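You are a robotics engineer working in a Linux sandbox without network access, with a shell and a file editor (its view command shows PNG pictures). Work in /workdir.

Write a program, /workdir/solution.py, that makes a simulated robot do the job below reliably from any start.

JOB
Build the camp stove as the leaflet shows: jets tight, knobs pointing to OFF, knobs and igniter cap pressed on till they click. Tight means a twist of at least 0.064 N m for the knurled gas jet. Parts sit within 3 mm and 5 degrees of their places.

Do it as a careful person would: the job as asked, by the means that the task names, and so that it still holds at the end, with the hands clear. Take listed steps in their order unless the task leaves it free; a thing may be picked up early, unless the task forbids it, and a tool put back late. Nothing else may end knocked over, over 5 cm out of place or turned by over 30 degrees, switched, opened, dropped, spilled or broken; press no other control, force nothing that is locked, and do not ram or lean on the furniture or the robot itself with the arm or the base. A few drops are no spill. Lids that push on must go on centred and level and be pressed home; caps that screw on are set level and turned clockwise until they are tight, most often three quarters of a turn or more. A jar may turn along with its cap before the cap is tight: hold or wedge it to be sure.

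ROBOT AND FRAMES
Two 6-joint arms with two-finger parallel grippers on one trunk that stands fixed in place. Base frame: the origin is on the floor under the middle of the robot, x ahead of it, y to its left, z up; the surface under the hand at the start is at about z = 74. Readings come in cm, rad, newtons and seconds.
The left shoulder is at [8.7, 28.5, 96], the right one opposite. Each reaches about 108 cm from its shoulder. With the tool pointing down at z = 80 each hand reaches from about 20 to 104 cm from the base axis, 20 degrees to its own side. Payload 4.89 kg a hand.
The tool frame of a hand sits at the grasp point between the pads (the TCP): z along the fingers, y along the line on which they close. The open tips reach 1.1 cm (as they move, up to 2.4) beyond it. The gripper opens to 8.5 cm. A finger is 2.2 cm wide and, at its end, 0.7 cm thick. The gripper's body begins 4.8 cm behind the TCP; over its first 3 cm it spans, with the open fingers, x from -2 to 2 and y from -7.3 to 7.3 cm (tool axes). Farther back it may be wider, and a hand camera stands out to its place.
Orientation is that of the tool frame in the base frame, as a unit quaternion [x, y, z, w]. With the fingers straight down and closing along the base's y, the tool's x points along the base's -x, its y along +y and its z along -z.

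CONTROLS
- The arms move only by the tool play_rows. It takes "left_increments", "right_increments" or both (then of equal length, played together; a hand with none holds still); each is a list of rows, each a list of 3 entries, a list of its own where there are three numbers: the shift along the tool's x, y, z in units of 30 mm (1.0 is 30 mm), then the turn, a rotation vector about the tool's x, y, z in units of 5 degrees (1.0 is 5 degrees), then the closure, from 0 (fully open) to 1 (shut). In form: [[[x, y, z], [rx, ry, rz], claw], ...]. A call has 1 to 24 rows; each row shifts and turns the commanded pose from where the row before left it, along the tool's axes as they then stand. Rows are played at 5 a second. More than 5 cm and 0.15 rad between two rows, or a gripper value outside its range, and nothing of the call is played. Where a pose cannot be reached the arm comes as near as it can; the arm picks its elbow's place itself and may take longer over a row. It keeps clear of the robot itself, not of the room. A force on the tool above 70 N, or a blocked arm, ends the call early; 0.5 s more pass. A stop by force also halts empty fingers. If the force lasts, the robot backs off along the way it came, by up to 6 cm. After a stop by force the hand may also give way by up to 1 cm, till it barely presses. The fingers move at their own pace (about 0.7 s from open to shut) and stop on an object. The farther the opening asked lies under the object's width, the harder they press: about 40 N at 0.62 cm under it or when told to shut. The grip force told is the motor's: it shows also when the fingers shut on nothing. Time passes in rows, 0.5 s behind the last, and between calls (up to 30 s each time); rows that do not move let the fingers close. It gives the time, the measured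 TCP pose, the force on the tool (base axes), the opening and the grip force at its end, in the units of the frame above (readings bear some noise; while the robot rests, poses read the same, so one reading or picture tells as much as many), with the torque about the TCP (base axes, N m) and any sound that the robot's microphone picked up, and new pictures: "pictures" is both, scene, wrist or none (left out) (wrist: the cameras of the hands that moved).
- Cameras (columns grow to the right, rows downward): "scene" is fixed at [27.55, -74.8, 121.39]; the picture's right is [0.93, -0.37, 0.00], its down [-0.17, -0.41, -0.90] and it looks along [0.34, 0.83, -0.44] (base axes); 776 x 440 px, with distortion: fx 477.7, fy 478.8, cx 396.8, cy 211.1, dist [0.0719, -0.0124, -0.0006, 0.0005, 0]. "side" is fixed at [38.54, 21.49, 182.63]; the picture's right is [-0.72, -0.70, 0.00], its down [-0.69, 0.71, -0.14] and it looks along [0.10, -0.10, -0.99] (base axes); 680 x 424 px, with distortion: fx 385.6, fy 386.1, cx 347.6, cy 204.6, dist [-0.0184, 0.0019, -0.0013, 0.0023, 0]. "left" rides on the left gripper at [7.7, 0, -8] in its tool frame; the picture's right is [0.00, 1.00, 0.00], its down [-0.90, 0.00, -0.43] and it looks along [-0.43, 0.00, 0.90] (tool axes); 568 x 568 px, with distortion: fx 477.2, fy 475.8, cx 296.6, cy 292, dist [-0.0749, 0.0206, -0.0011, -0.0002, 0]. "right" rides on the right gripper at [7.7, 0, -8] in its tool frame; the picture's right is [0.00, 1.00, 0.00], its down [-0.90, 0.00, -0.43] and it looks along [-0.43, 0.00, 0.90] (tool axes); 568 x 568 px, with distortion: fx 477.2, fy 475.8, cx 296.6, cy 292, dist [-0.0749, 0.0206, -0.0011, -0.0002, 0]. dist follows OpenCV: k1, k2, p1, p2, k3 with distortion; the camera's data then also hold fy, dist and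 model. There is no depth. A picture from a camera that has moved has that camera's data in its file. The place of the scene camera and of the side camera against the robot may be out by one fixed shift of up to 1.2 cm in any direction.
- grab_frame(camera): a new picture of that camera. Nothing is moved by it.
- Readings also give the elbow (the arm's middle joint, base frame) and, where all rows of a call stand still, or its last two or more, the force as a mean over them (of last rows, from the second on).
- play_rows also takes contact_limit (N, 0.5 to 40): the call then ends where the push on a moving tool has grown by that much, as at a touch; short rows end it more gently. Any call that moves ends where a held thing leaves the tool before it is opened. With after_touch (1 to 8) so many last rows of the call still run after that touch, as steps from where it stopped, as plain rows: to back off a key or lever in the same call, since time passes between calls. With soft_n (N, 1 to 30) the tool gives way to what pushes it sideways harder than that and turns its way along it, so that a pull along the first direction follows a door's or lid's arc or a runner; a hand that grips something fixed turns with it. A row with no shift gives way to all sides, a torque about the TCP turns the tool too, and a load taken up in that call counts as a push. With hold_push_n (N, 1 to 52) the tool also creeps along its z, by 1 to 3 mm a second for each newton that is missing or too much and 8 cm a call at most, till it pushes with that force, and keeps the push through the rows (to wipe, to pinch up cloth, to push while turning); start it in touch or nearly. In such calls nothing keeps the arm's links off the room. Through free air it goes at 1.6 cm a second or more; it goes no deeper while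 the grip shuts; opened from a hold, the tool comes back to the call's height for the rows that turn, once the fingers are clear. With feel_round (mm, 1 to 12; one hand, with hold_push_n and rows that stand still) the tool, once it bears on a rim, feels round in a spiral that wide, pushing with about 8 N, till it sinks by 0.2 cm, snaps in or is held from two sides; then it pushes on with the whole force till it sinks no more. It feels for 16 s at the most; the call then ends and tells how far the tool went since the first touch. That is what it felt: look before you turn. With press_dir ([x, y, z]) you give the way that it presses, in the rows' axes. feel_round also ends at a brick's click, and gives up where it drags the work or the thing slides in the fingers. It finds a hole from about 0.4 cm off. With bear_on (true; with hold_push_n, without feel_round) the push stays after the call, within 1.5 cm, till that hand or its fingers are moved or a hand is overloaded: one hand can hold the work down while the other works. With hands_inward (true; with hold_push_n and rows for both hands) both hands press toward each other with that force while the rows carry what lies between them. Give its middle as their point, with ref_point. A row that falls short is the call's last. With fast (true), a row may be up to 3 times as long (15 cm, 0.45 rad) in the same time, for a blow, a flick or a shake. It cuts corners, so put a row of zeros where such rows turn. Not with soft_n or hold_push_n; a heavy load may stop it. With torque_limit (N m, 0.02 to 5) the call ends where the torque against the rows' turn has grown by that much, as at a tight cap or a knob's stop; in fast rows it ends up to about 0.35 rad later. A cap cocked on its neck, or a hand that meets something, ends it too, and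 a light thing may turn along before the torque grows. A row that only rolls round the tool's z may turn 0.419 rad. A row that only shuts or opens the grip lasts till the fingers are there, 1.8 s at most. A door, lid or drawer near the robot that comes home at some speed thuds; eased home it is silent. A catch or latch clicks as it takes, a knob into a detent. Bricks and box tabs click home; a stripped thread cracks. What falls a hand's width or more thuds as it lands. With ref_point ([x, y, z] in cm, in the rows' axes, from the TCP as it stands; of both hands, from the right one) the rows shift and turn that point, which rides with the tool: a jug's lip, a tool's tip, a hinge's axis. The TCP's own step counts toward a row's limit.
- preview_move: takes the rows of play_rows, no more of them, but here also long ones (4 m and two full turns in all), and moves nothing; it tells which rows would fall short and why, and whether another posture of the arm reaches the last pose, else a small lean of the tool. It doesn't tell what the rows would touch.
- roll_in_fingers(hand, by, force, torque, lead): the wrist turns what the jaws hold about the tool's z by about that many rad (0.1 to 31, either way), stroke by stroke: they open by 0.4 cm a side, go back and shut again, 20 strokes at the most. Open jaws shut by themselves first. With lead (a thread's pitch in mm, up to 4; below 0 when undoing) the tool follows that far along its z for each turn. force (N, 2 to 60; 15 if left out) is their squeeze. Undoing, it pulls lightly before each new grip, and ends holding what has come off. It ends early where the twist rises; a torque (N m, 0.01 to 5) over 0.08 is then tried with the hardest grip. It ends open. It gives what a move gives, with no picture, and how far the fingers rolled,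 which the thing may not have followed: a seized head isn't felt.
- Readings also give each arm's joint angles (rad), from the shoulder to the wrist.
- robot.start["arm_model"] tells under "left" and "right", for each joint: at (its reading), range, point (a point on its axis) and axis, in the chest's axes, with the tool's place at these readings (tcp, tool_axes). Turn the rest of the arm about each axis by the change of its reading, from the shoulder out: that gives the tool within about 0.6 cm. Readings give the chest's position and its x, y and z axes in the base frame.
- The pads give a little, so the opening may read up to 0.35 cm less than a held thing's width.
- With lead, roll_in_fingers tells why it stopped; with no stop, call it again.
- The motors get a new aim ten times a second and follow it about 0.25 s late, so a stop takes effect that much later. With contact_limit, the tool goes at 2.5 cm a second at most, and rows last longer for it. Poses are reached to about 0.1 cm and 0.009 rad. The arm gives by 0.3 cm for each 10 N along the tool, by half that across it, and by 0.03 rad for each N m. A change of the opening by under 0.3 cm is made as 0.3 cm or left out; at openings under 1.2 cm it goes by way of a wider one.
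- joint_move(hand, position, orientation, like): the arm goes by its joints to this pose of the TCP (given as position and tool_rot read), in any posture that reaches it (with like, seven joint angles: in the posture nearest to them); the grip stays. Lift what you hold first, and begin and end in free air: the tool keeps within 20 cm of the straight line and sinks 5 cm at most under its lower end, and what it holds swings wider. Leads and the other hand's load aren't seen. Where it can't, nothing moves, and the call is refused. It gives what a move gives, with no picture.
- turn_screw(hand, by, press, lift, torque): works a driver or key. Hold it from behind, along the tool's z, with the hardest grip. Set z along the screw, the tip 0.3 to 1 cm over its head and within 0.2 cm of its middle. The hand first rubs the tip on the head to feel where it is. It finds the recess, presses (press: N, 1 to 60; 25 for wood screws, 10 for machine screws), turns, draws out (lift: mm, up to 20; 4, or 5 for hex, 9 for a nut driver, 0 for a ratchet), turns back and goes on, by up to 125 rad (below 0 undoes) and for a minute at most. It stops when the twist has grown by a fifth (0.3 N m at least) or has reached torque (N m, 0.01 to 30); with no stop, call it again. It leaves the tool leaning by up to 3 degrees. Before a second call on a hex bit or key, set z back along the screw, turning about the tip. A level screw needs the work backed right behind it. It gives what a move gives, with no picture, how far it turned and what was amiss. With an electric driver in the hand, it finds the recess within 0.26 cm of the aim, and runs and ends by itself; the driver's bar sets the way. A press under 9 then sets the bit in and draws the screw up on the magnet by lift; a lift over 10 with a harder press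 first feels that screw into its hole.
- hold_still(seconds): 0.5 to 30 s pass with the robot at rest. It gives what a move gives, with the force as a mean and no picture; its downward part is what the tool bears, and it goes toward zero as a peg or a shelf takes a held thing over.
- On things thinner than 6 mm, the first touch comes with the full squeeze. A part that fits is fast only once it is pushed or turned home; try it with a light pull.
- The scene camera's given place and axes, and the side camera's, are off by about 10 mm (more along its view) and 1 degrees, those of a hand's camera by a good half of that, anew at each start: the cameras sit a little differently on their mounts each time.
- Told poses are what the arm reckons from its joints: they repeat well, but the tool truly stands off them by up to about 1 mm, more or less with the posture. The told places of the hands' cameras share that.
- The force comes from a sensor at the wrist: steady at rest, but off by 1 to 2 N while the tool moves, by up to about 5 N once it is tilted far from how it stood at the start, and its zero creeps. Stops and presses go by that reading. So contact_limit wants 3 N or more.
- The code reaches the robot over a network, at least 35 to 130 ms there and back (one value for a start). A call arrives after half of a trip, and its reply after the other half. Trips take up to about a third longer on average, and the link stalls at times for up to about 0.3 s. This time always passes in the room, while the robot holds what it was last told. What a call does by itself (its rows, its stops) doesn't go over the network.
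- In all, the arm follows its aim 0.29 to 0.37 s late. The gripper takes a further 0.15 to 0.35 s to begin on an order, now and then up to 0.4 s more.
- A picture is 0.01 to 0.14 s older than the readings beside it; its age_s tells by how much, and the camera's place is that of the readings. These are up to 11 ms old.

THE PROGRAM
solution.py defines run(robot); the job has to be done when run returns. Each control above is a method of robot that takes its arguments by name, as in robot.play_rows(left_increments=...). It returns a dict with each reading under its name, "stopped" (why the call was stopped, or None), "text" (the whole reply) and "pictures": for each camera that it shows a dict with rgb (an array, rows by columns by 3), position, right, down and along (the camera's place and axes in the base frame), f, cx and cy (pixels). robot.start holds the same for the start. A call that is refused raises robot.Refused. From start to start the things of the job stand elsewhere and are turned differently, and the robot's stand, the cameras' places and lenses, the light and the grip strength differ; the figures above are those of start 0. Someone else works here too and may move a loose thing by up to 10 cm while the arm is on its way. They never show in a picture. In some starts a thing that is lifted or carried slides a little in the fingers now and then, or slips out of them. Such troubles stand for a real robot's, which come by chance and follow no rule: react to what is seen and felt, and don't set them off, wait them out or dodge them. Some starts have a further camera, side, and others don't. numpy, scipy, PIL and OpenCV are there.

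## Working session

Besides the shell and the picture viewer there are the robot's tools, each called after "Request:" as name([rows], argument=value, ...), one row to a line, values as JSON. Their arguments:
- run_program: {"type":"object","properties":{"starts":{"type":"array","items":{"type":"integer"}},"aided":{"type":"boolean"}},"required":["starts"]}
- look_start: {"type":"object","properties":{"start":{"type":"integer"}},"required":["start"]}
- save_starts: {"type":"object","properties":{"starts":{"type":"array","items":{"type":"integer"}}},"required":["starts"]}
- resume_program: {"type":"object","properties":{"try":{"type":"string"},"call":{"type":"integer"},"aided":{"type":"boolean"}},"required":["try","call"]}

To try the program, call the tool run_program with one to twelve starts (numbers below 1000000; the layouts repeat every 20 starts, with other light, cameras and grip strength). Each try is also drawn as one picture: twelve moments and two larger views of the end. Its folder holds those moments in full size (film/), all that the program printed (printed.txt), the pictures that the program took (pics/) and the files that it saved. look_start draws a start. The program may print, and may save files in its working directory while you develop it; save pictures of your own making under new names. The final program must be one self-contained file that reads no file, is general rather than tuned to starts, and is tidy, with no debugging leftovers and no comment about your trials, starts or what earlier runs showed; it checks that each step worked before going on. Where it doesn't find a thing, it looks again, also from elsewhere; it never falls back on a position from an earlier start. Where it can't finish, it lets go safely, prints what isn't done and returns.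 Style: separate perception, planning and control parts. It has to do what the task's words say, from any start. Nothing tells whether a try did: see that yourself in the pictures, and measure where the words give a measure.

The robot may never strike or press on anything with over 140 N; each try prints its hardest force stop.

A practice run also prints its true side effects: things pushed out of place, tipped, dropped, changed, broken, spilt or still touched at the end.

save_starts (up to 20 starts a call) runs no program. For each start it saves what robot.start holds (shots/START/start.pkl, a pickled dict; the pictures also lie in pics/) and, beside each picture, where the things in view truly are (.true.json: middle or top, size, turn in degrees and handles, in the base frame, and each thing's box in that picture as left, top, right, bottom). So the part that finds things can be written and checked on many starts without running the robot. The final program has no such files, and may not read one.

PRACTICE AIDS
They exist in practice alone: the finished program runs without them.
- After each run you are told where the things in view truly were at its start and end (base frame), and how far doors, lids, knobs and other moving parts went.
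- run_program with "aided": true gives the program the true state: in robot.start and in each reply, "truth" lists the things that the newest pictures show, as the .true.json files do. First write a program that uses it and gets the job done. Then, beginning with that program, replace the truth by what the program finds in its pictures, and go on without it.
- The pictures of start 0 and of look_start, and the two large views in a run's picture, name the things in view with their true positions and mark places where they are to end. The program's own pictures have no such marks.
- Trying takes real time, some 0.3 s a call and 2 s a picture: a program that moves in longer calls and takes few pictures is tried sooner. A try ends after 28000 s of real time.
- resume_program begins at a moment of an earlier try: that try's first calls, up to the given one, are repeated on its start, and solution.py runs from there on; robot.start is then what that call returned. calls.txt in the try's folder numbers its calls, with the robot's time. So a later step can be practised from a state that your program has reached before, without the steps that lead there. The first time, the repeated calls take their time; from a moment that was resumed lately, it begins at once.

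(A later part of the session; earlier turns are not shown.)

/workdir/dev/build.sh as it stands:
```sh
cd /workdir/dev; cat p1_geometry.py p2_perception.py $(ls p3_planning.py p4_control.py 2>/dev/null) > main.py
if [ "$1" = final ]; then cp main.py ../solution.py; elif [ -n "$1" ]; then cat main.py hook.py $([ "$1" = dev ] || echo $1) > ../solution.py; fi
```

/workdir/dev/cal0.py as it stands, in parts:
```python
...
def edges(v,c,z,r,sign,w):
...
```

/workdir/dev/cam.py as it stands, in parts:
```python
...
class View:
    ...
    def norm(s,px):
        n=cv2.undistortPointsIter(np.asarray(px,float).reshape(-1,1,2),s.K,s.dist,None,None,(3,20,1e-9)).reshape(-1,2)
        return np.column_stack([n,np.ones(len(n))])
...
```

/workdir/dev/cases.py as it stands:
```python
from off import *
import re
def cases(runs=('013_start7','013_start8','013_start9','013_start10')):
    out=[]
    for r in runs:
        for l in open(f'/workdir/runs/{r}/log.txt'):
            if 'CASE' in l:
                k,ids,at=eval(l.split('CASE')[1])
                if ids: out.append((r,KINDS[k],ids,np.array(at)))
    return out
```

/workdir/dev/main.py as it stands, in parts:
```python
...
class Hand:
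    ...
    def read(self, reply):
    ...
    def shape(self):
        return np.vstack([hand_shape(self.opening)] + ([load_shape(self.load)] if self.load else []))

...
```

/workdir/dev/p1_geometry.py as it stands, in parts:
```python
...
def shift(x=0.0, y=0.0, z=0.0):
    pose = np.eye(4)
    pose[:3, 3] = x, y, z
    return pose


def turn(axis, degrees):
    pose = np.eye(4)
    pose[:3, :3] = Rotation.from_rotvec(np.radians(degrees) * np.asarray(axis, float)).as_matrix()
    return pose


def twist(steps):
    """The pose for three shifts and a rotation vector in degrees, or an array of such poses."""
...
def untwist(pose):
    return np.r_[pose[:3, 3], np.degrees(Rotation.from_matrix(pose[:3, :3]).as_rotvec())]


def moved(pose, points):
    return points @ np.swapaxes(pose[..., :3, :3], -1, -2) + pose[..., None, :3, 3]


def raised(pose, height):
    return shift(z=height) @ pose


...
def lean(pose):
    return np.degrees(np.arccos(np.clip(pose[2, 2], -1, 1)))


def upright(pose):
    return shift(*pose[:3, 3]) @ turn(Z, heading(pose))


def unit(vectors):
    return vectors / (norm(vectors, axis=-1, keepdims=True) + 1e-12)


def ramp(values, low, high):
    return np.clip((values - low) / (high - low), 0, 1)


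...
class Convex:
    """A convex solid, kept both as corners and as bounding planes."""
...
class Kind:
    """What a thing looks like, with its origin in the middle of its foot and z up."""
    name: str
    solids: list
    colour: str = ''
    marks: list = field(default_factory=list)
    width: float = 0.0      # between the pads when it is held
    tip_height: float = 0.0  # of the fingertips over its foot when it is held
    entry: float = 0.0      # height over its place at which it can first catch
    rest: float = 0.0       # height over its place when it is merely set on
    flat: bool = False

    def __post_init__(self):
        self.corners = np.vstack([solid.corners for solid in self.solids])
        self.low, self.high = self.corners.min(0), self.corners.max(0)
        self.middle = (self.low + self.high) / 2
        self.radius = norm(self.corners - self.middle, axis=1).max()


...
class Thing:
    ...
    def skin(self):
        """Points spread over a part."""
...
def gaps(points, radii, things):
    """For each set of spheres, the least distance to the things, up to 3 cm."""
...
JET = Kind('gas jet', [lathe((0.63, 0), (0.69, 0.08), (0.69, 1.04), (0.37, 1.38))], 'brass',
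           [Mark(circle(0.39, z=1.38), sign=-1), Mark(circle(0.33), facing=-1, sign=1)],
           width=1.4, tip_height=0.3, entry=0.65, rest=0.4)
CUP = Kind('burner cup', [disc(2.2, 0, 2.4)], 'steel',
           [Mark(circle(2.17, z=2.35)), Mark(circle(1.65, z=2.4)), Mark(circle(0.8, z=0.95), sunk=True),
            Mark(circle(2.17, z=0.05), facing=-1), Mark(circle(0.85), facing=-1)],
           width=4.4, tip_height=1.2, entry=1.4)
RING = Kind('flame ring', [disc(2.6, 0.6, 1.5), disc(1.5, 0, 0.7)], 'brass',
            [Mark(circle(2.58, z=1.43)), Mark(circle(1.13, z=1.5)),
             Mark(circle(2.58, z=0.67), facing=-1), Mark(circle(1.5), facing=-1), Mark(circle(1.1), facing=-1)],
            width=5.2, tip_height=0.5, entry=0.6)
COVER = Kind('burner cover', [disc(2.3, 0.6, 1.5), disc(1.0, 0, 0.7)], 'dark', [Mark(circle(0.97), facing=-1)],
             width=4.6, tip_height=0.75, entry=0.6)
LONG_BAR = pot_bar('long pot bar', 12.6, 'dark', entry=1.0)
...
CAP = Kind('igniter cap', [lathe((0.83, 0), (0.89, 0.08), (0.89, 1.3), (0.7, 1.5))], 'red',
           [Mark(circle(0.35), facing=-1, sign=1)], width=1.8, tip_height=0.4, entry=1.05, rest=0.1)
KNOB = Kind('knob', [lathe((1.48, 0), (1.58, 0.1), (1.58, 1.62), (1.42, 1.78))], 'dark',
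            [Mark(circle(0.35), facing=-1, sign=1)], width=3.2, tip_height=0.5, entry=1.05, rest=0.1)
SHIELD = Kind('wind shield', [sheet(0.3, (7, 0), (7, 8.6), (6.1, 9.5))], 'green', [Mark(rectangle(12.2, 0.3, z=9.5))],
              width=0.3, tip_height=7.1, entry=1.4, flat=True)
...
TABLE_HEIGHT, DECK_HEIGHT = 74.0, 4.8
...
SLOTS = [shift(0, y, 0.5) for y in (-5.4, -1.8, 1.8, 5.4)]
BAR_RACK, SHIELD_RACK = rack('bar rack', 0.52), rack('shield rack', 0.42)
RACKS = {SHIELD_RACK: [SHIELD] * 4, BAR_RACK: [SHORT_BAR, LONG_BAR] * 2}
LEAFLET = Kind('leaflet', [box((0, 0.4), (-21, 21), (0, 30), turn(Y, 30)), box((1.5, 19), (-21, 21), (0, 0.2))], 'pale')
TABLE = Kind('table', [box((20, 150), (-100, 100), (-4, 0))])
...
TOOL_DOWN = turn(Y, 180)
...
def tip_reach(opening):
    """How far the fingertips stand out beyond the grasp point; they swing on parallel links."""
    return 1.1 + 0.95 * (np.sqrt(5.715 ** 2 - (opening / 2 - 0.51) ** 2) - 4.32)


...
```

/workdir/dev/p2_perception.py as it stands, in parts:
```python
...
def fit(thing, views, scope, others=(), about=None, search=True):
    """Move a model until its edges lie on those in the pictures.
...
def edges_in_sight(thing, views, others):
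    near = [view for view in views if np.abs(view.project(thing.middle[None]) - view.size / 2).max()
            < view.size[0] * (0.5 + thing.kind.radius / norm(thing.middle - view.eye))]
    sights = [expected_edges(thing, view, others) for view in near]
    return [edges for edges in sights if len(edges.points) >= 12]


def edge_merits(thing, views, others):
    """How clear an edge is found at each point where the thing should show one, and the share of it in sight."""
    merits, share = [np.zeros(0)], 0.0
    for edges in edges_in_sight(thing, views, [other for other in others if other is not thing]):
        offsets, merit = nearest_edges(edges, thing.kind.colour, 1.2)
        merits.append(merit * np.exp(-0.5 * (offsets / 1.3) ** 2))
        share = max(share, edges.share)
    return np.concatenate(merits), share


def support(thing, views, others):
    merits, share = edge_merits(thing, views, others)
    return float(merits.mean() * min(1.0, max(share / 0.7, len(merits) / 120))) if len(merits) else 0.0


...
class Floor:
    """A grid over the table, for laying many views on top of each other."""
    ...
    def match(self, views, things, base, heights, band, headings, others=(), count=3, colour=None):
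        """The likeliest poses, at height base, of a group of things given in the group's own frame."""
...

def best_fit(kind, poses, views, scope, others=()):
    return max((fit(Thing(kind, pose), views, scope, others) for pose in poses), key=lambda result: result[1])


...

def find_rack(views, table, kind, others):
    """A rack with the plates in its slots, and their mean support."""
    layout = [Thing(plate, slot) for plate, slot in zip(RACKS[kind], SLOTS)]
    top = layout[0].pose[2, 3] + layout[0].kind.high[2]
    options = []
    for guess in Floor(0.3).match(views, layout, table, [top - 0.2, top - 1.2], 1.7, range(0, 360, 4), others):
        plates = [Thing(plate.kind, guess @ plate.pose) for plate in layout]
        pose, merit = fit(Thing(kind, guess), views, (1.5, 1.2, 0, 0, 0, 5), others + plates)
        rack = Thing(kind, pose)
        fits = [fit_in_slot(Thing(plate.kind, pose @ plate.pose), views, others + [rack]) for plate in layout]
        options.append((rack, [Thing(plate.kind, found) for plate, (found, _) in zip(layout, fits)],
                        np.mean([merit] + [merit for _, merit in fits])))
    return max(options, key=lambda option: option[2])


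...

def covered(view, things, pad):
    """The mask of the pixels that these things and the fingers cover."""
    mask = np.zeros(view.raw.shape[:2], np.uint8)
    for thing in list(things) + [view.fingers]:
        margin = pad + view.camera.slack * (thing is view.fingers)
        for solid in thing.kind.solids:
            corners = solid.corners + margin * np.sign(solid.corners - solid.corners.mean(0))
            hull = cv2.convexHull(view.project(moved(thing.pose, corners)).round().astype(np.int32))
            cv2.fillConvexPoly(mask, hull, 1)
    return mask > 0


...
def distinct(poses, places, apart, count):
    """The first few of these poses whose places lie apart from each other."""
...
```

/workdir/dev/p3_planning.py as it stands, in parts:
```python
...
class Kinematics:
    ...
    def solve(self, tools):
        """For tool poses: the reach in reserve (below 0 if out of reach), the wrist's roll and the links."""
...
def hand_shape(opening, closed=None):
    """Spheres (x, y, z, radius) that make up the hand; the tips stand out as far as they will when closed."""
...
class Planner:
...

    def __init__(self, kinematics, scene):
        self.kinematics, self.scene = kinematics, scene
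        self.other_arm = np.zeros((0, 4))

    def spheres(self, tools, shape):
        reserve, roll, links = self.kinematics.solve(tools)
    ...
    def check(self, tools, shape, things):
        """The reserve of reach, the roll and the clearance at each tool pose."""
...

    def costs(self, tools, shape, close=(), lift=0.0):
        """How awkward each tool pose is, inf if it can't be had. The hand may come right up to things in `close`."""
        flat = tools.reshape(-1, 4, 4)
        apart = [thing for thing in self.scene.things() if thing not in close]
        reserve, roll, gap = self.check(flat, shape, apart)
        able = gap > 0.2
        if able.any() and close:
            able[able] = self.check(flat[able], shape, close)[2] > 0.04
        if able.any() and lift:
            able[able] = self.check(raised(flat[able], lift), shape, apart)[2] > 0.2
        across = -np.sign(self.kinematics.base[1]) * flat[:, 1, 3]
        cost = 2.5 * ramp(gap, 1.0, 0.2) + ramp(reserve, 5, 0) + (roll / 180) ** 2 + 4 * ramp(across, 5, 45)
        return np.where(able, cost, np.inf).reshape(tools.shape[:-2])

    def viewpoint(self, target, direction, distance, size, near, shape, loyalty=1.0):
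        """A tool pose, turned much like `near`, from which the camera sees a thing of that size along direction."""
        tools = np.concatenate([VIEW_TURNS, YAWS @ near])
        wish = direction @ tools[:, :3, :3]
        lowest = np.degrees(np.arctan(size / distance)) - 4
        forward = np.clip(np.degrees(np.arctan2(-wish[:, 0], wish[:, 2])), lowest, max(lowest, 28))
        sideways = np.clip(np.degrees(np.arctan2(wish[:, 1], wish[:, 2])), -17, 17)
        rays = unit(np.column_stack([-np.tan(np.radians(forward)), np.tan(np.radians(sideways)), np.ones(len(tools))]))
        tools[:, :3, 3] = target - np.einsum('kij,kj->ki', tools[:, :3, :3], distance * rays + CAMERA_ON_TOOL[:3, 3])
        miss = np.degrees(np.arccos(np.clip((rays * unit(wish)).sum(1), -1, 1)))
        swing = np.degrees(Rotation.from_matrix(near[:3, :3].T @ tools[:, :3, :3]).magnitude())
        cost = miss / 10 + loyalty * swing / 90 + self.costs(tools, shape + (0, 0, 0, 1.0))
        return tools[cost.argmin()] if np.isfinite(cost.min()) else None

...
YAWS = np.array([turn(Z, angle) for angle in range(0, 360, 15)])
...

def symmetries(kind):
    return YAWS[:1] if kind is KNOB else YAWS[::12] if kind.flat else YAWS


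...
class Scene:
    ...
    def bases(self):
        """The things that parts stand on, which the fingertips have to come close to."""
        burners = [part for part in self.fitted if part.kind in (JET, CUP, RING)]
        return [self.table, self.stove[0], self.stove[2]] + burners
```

```bash
cd /workdir/dev
python - <<'EOF'
s=open('p1_geometry.py').read()
s=s.replace("""    rest: float = 0.0       # height over its place when it is merely set on
""","""    rest: float = 0.0       # height over its place when it is merely set on
    topple: float = 0.0     # the lean from which it still falls back onto its foot
""")
s=s.replace("width=1.4, tip_height=0.3, entry=0.65, rest=0.4)","width=1.4, tip_height=0.3, entry=0.65, rest=0.4, topple=24)")
s=s.replace("width=4.4, tip_height=1.2, entry=1.4)","width=4.4, tip_height=1.2, entry=1.4, topple=42)")
s=s.replace("width=5.2, tip_height=0.5, entry=0.6)","width=5.2, tip_height=0.5, entry=0.6, topple=60)")
s=s.replace("width=4.6, tip_height=0.75, entry=0.6)","width=4.6, tip_height=0.75, entry=0.6, topple=60)")
s=s.replace("width=1.8, tip_height=0.4, entry=1.05, rest=0.1)","width=1.8, tip_height=0.4, entry=1.05, rest=0.1, topple=24)")
s=s.replace("width=3.2, tip_height=0.5, entry=1.05, rest=0.1)","width=3.2, tip_height=0.5, entry=1.05, rest=0.1, topple=42)")
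s=s.replace("RACKS = {SHIELD_RACK","SLOT_DEPTH = 1.5\nRACKS = {SHIELD_RACK")
open('p1_geometry.py','w').write(s)

s=open('p3_planning.py').read()
s=s.replace("""        self.other_arm = np.zeros((0, 4))
""","""        self.other_arm = np.zeros((0, 4))
        self.random, self.variety = np.random.default_rng(0), 0.0   # varies the plans when a step is tried again
""")
a=s.index("    def costs(self"); b=s.index("    def viewpoint")
s=s[:a]+'''    def costs(self, tools, shape, close=(), approach=0.0):
        """How awkward each tool pose is, inf if it can't be had. The hand may come right up to things in `close`."""
        flat = tools.reshape(-1, 4, 4)
        apart = [thing for thing in self.scene.things() if thing not in close]
        reserve, roll, _ = self.kinematics.solve(flat)
        able, gap = (reserve > 0) & (flat[:, 2, 2] < 0.3), np.zeros(len(flat))
        for things, away, needed in [(close, 0, 0.04), (apart, 0, 0.2)] + [(apart, approach * share, 0.15) for share in (0.4, 1) if approach]:
            if able.any() and things:
                least = self.check(backed_off(flat[able], away), shape, things)[2]
                if things is apart and not away:
                    gap[able] = least
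                able[able] = least > needed
        across = -np.sign(self.kinematics.base[1]) * flat[:, 1, 3]
        cost = 2.5 * ramp(gap, 1.0, 0.2) + ramp(reserve, 5, 0) + (roll / 180) ** 2 + 4 * ramp(across, 5, 45)
        return np.where(able, cost + self.variety * self.random.random(len(flat)), np.inf).reshape(tools.shape[:-2])

'''+s[b:]
a=s.index("def symmetries"); 
s=s[:a]+'''def backed_off(tools, distance):
    """Tool poses drawn back within the plane of the pads: upward where that frees the fingers, else along them."""
    closing, along = tools[..., :3, 1], tools[..., :3, 2]
    up = Z - closing * closing[..., 2:]
    tools = tools.copy()
    tools[..., :3, 3] += distance * np.where((norm(up, axis=-1) > 0.9)[..., None], unit(up), -along)
    return tools


# ---- grips and carries

@dataclass
class Grips:
    """Tool poses on a part, in the part's frame, that all close to one width, and what each costs."""
    width: float
    opening: float
    poses: np.ndarray
    costs: np.ndarray
    symmetries: np.ndarray
    usual: bool = False

    @property
    def release(self):
        return self.opening if self.width < 1.2 else self.width + 0.7


@dataclass
class Carry:
    """One arm takes a part at pose `source` with a grasp and leaves it at pose `goal`."""
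    cost: float
    side: str = ''
    grips: Grips = None
    source: np.ndarray = None
    grasp: np.ndarray = None
    goal: np.ndarray = None
    final: bool = True


def symmetries(kind):
    return YAWS[:1] if kind is KNOB else YAWS[::12] if kind.flat else YAWS


def approach_height(kind):
    return 3.5 if kind.flat else 5.0


def usual_grips(kind):
    """The grips from above on a part that stands upright."""
    poses, costs, reach = [], [], tip_reach(kind.width)
    if kind.flat:
        end = kind.high[0] - 1.4
        for along, tilt in itertools.product((0, -2, 2, -end, end), range(-60, 61, 15)):
            poses.append(shift(along, 0, kind.tip_height + 1) @ turn(Y, tilt) @ TOOL_DOWN @ shift(z=1 - reach))
            costs.append(abs(tilt) / 12 + 0.3 * abs(along))
    else:
        for yaw, tilt in itertools.product(YAWS if kind is KNOB else YAWS[:1], range(-36, 37, 12)):
            inset = max(0.45, 1.1 - abs(tilt) / 30)
            poses.append(yaw @ shift(z=kind.tip_height + inset * abs(np.sin(np.radians(tilt)))) @ turn(Y, tilt)
                         @ TOOL_DOWN @ shift(np.sign(tilt) * (1.1 - inset), 0, -reach))
            costs.append(abs(tilt) / 6)
    return Grips(kind.width, 2.3 if kind.flat else kind.width + 1.4, np.array(poses), np.array(costs), symmetries(kind), True)


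def odd_grips(kind):
    """Grips for a part that lies in any way, the better sorts first."""
    def pinch(width, frames, pitches, spots):
        """Close along each frame's y, with its origin at each spot (across, from the tips, cost) on the pads."""
        choices = list(itertools.product(frames, pitches, spots))
        poses = [frame @ turn(Y, pitch) @ TOOL_DOWN @ shift(across, 0, depth - tip_reach(width))
                 for frame, pitch, (across, depth, _) in choices]
        costs = [cost + 0.2 * norm(frame[:3, 3] - kind.middle) for frame, _, (_, _, cost) in choices]
        return Grips(width, width + 1.1, np.array(poses), np.array(costs), YAWS[::12] if kind.flat else YAWS)

    all_round, end, top = range(0, 360, 15), kind.high[0], kind.high[2]
    if not kind.flat:
        spots = [(across, depth, abs(across) + 2 * (1 - depth)) for across in (-0.75, 0, 0.75) for depth in (0.35, 0.55, 0.9)]
        waist = shift(z=kind.solids[0].corners[:, 2].mean())
        return [pinch(kind.width, [waist], range(0, 360, 10), spots),
                pinch(top, [shift(z=top / 2) @ turn(Y, 90) @ turn(Z, 90)], (-30, 0, 30), spots)]
    if kind is SHIELD:
        rim = [(x, z) for x in (-5.6, -2.8, 0, 2.8, 5.6) for z in (1.4, 3.6, 5.9, 8.1) if abs(x) > 5 or abs(z - top / 2) > 3]
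        return [pinch(kind.width, [shift(x, 0, z) for x, z in rim], all_round, [(0, 1, 0), (0, 0.1, 2)])]
    legs = [shift(side * (end - 0.5), 0, z) for side in (-1, 1) for z in (1.6, 3.2)]
    beam = [shift(x, 0, 5.65) for x in (1.4 - end, -1.8, 0, 1.8, end - 1.4)]
    slants, corners = [face + slant for face in (90, 270) for slant in range(-45, 46, 15)], [(-1, 0.1, 1), (0, 0.13, 0), (1, 0.1, 1)]
    return [pinch(kind.width, beam + legs, all_round, [(0, 0.8, 0)]),
            pinch(1.0, [leg @ turn(Z, 90) for leg in legs], slants, corners),
            pinch(1.5, [spot @ turn(Y, 90) @ turn(Z, 90) for spot in beam[1::2]], slants, corners)]


def plan_carry(planners, scene, part, grips, goals, extra=0.0):
    """The best way for a single arm to bring a part to one of the goals; its cost is inf if there is none."""
    close, approach = scene.bases() + [part], approach_height(part.kind)
    sources = (upright(part.pose) if grips.usual else part.pose) @ grips.symmetries
    options = [Carry(np.inf)]
    for side, planner in planners.items():
        take = planner.costs(sources[:, None] @ grips.poses, hand_shape(grips.opening, grips.width), close, approach)
        able = np.flatnonzero(np.isfinite(take.min(0)))
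        if not grips.usual:
            able = able[clear_of_part(part.kind, grips, grips.poses[able])]
        if len(able) and len(goals):
            leave = planner.costs(goals[:, None] @ grips.poses[able], hand_shape(grips.release, grips.width), close[:-1], approach, part)
            total = (grips.costs + take.min(0))[able] + leave + np.reshape(extra, (-1, 1))
            if not grips.usual:
                total = total + 3 * (1 + (goals[:, None] @ grips.poses[able])[..., 2, 2])
            goal, grasp = np.unravel_index(total.argmin(), total.shape)
            options.append(Carry(total.min(), side, grips, sources[take[:, able[grasp]].argmin()], grips.poses[able[grasp]], goals[goal]))
    return min(options, key=lambda option: option.cost)
'''
open('/tmp/p3_draft.py','w').write(s)
EOF
```

```text
(no output)
```

```bash
cd /workdir/dev; python - <<'EOF'
s=open('/tmp/p3_draft.py').read()
a=s.index("    def costs(self"); b=s.index("    def viewpoint")
s=s[:a]+'''    def costs(self, tools, shape, close=(), approach=0.0, gone=None):
        """How awkward each tool pose is, inf if it can't be had. The hand may come right up to things in `close`."""
        flat = tools.reshape(-1, 4, 4)
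        apart = [thing for thing in self.scene.things() if thing not in close and thing is not gone]
        reserve, roll, _ = self.kinematics.solve(flat)
        able, gap = (reserve > 0) & (flat[:, 2, 2] < 0.3), np.zeros(len(flat))
        tests = [(close, 0, 0.04)] + [(apart, share * approach, 0.15) for share in (1, 0.4) if approach] + [(apart, 0, 0.2)]
        for things, distance, needed in tests:
            if able.any() and things:
                gap[able] = self.check(backed_off(flat[able], distance), shape, things)[2]
                able &= gap > needed
        across = -np.sign(self.kinematics.base[1]) * flat[:, 1, 3]
        cost = (2.5 * ramp(gap, 1.0, 0.2) + ramp(reserve, 5, 0) + (roll / 180) ** 2 + 4 * ramp(across, 5, 45)
                + 2 * (1 + flat[:, 2, 2]) + self.variety * self.random.random(len(flat)))
        return np.where(able, cost, np.inf).reshape(tools.shape[:-2])

'''+s[b:]
s=s.replace("""    goal: np.ndarray = None
    final: bool = True
""","""    goal: np.ndarray = None
""")
s=s.replace("for across in (-0.75, 0, 0.75) for depth in (0.35, 0.55, 0.9)]","for across in (-0.85, 0, 0.85) for depth in (0.25, 0.55, 0.9)]")
s=s[:s.index("def plan_carry")]+'''def leave_costs(planner, part, grips, grasps, goals):
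    return planner.costs(goals[:, None] @ grasps, hand_shape(grips.release, grips.width), planner.scene.bases(),
                         approach_height(part.kind), part)


def plan_carry(planners, part, grips, choices):
    """The best way for a single arm to take a part and leave it; its cost is inf if there is none.

    choices are sets of goals with their costs, and the first set that can be reached is used.
    """
    sources, takes = (upright(part.pose) if grips.usual else part.pose) @ grips.symmetries, []
    for planner in planners:
        take = planner.costs(sources[:, None] @ grips.poses, hand_shape(grips.opening, grips.width),
                             planner.scene.bases() + [part], approach_height(part.kind))
        able = np.isfinite(take.min(0))
        if able.any():
            takes.append((planner, grips.poses[able], sources[take.argmin(0)[able]], (grips.costs + take.min(0))[able]))
    best = Carry(np.inf)
    for goals, extra in choices if takes else ():
        for planner, grasps, poses, costs in takes:
            total = costs + leave_costs(planner, part, grips, grasps, goals) + np.reshape(extra, (-1, 1))
            goal, grasp = np.unravel_index(total.argmin(), total.shape)
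            if total.min() < best.cost:
                best = Carry(total.min(), planner.side, grips, poses[grasp], grasps[grasp], goals[goal])
        if best.side:
            break
    return best


def plan_usual(planners, part, goal):
    return plan_carry(planners, part, usual_grips(part.kind), [(goal @ symmetries(part.kind), 0.0)])


def stopovers(planners, part, goal):
    """Sets of poses in which a part can be left for a new grip, with their costs, the most useful set first."""
    kind, scene = part.kind, planners[0].scene

    def resting(attitude):
        corners = moved(attitude, kind.corners)
        return shift(*-(corners.min(0) + corners.max(0))[:2] / 2, -corners[:, 2].min()) @ attitude

    spots = scene.free_spots(part)
    places, yaws = (scene.free_slots(part), YAWS[::12]) if kind.flat else (spots, YAWS[::2])
    onward = [min(plan_usual(planners, Thing(kind, place), goal).cost, 40) for place in places]
    leans = [0, 90, 180] if kind.flat else [0, kind.topple / 2, kind.topple, 90, 180]
    sets = [(places, onward, yaws, [turn(Y, angle) for angle in {lean, -lean % 360}]) for lean in leans]
    sets += [(spots, [0] * len(spots), YAWS[::2], [turn(X, 90)])] if kind.flat else []
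    return [(np.array([place @ yaw @ resting(attitude) for place in places for yaw in yaws for attitude in attitudes]),
             np.repeat(costs, len(yaws) * len(attitudes))) for places, costs, yaws, attitudes in sets if places]


def plan_rescue(planners, part, goal):
    """A carry for a part that the usual grips can't bring to its goal: straight there or to a stopover."""
    choices = stopovers(planners, part, goal)
    for grips in odd_grips(part.kind):
        direct = [(goal @ symmetries(part.kind), 0.0)] if part.kind.flat and grips.width == part.kind.width else []
        carry = plan_carry(planners, part, grips, direct + choices)
        if carry.side:
            break
    return carry


# ---- the scene

class Scene:
    """What is known of the things on the table."""

    def __init__(self):
        self.table = Thing(TABLE, shift(z=TABLE_HEIGHT))
        self.stove = []     # case, fittings and pins
        self.fixtures = []  # leaflet and racks
        self.loose = []
        self.fitted = []
        self.lost = []      # parts that have to be searched for, where they were last
        self.area = None    # the piece of the table that is known to bear things

    @property
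    def level(self):
        return self.table.pose[2, 3]

    @property
    def stove_pose(self):
        return self.stove[0].pose

    @property
    def racks(self):
        return [thing for thing in self.fixtures if thing.kind in RACKS]

    def things(self):
        return [self.table] + self.stove + self.fixtures + self.loose + self.fitted

    def screens(self):
        """The things that can hide others from a camera above the table."""
        return self.things()[1:]

    def bases(self):
        """The things that parts stand on, which the fingertips have to come close to."""
        burners = [part for part in self.fitted if part.kind in (JET, CUP, RING)]
        return [self.table, self.stove[0], self.stove[2]] + self.racks + burners

    def place(self, holder, pose):
        """Move the stove or a rack with all that is set in it."""
        riders = self.stove + self.fitted if holder in self.stove else [holder] + self.plates_in(holder)
        change = pose @ inv(holder.pose)
        for thing in riders:
            thing.pose = change @ thing.pose

    def lose(self, part):
        for parts in (self.loose, self.fitted):
            if part in parts:
                parts.remove(part)
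        self.lost.append(part)

    def mark_area(self):
        corners = np.vstack([moved(thing.pose, thing.kind.corners) for thing in self.stove + self.racks + self.loose])
        self.area = Convex([(x, y, self.level + z) for x, y in corners[:, :2] for z in (-9, 9)])

    def rack_under(self, part):
        """The rack that a plate reaches down into, if any."""
        points = part.skin()
        return next((rack for rack in self.racks if part.kind.flat and rack.distance(points).min() < -0.6), None)

    def plates_in(self, rack):
        return [part for part in self.loose if self.rack_under(part) is rack]

    def slots(self, kind):
        return [rack.pose @ slot for rack in self.racks if kind is SHIELD or kind in RACKS[rack.kind] for slot in SLOTS]

    def free_slots(self, part):
        others = [other for other in self.loose if other is not part]
        return [slot for slot in self.slots(part.kind) if gaps(Thing(SHIELD, slot).skin()[None], 0.0, others)[0] > 0.7]

    def free_spots(self, part):
        """A few places on the table with room for a part and for the fingers round it."""
        points = Floor(2.0).points(self.level).reshape(-1, 3)
        points = points[self.area.distance(points) < -part.kind.radius - 1.5]
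        others = [thing for thing in self.screens() if thing is not part]
        room = gaps(points[:, None] + np.outer((0.5, 5), Z), part.kind.radius + 3, others)
        order = np.argsort(0.05 * norm(points - (part.middle + self.stove_pose[:3, 3]) / 2, axis=1) - room)
        points = points[order[room[order] > -1]]
        return [shift(*point) for point in distinct(points, points, 9, 6)]

    def stands(self, part):
        """Whether the usual grips can be used on it."""
        if part.kind.flat:
            return lean(part.pose) < 9 and abs(part.pose[2, 0]) < 0.01 and self.rack_under(part) is not None
        return lean(part.pose) < 4

    def settle(self, part):
        """Correct a measured pose by what the part must be resting in or on."""
        for slot in self.slots(part.kind) if part.kind.flat else ():
            for pose in part.pose @ symmetries(part.kind):
                error = untwist(inv(slot) @ pose)
                if (np.abs(error) < (3, 0.4, 0.4, 9, 3, 4)).all():
                    part.pose = slot @ twist(error * (1, 0, 0, 1, 0, 0))
                    return
        axis = part.pose[:3, 1 if part.kind.flat else 2]
        slope = np.degrees(np.arccos(np.clip(axis[2], -1, 1)))
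        excess = slope - min((0, 180) if part.kind.flat else (0, 90, 180), key=lambda angle: abs(slope - angle))
        pose = shift(*part.middle) @ turn(unit(np.cross(axis, Z)), excess) @ shift(*-part.middle) @ part.pose
        lowest = moved(pose, part.kind.corners)[:, 2].min()
        for level in self.level + np.array([0, BAR_RACK.high[2], DECK_HEIGHT]):
            if abs(excess) < (3 if part.kind.flat else 10) and abs(level - lowest) < 0.3:
                part.pose = raised(pose, level - lowest)


def seated(part, goal):
    """Whether a part is on its place, though it may still have to be straightened, tightened or pressed."""
    limits = (0.25, 0.25, 0.25 + part.kind.rest, 9, 3 if part.kind.flat else 9, 3 if part.kind.flat or part.kind is KNOB else 15)
    return any((np.abs(untwist(inv(pose) @ part.pose)) < limits).all() for pose in goal @ symmetries(part.kind))
'''
s=s.replace("""    def __init__(self, kinematics, scene):
        self.kinematics, self.scene = kinematics, scene
""","""    def __init__(self, side, kinematics, scene):
        self.side, self.kinematics, self.scene = side, kinematics, scene
""")
open('p3_planning.py','w').write(s)

s=open('p2_perception.py').read()
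a=s.index("def find_rack"); b=s.index("def covered")
s=s[:a]+'''def find_rack(views, table, kind, layout, others):
    """A rack, the plates that stand in it as in the layout, and their mean support."""
    top = min(plate.pose[2, 3] + plate.kind.high[2] for plate in layout)
    options = []
    for guess in Floor(0.3).match(views, layout, table, [top - 0.2, top - 1.2], 1.7, range(0, 360, 4), others):
        plates = [Thing(plate.kind, guess @ plate.pose) for plate in layout]
        pose, merit = fit(Thing(kind, guess), views, RACK_SCOPE, others + plates)
        rack = Thing(kind, pose)
        fits = [fit_in_slot(Thing(plate.kind, pose @ plate.pose), views, others + [rack]) for plate in layout]
        options.append((rack, [Thing(plate.kind, found) for plate, (found, _) in zip(layout, fits)],
                        np.mean([merit] + [merit for _, merit in fits])))
    return max(options, key=lambda option: option[2])


def fit_in_slot(plate, views, others):
    """A plate may have slid along its slot and may lean in it."""
    others = [other for other in others if other is not plate]
    return fit(Thing(plate.kind, upright(plate.pose)), views, (1.3, 0.05, 0, 6, 0, 0), others)


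'''+s[b:]
s=s.replace("def best_fit(kind","RACK_SCOPE = (1.5, 1.2, 0, 0, 0, 5)\n\n\ndef best_fit(kind")
s=s.replace("def edge_merits(","""def in_sight(thing, views, others, share):
    \"\"\"Whether two views should show at least that share of its edges.\"\"\"
    sights = edges_in_sight(thing, views, [other for other in others if other is not thing])
    return sum(edges.share > share for edges in sights) >= 2


def edge_merits(""")
open('p2_perception.py','w').write(s)
EOF
```

```text
(no output)
```

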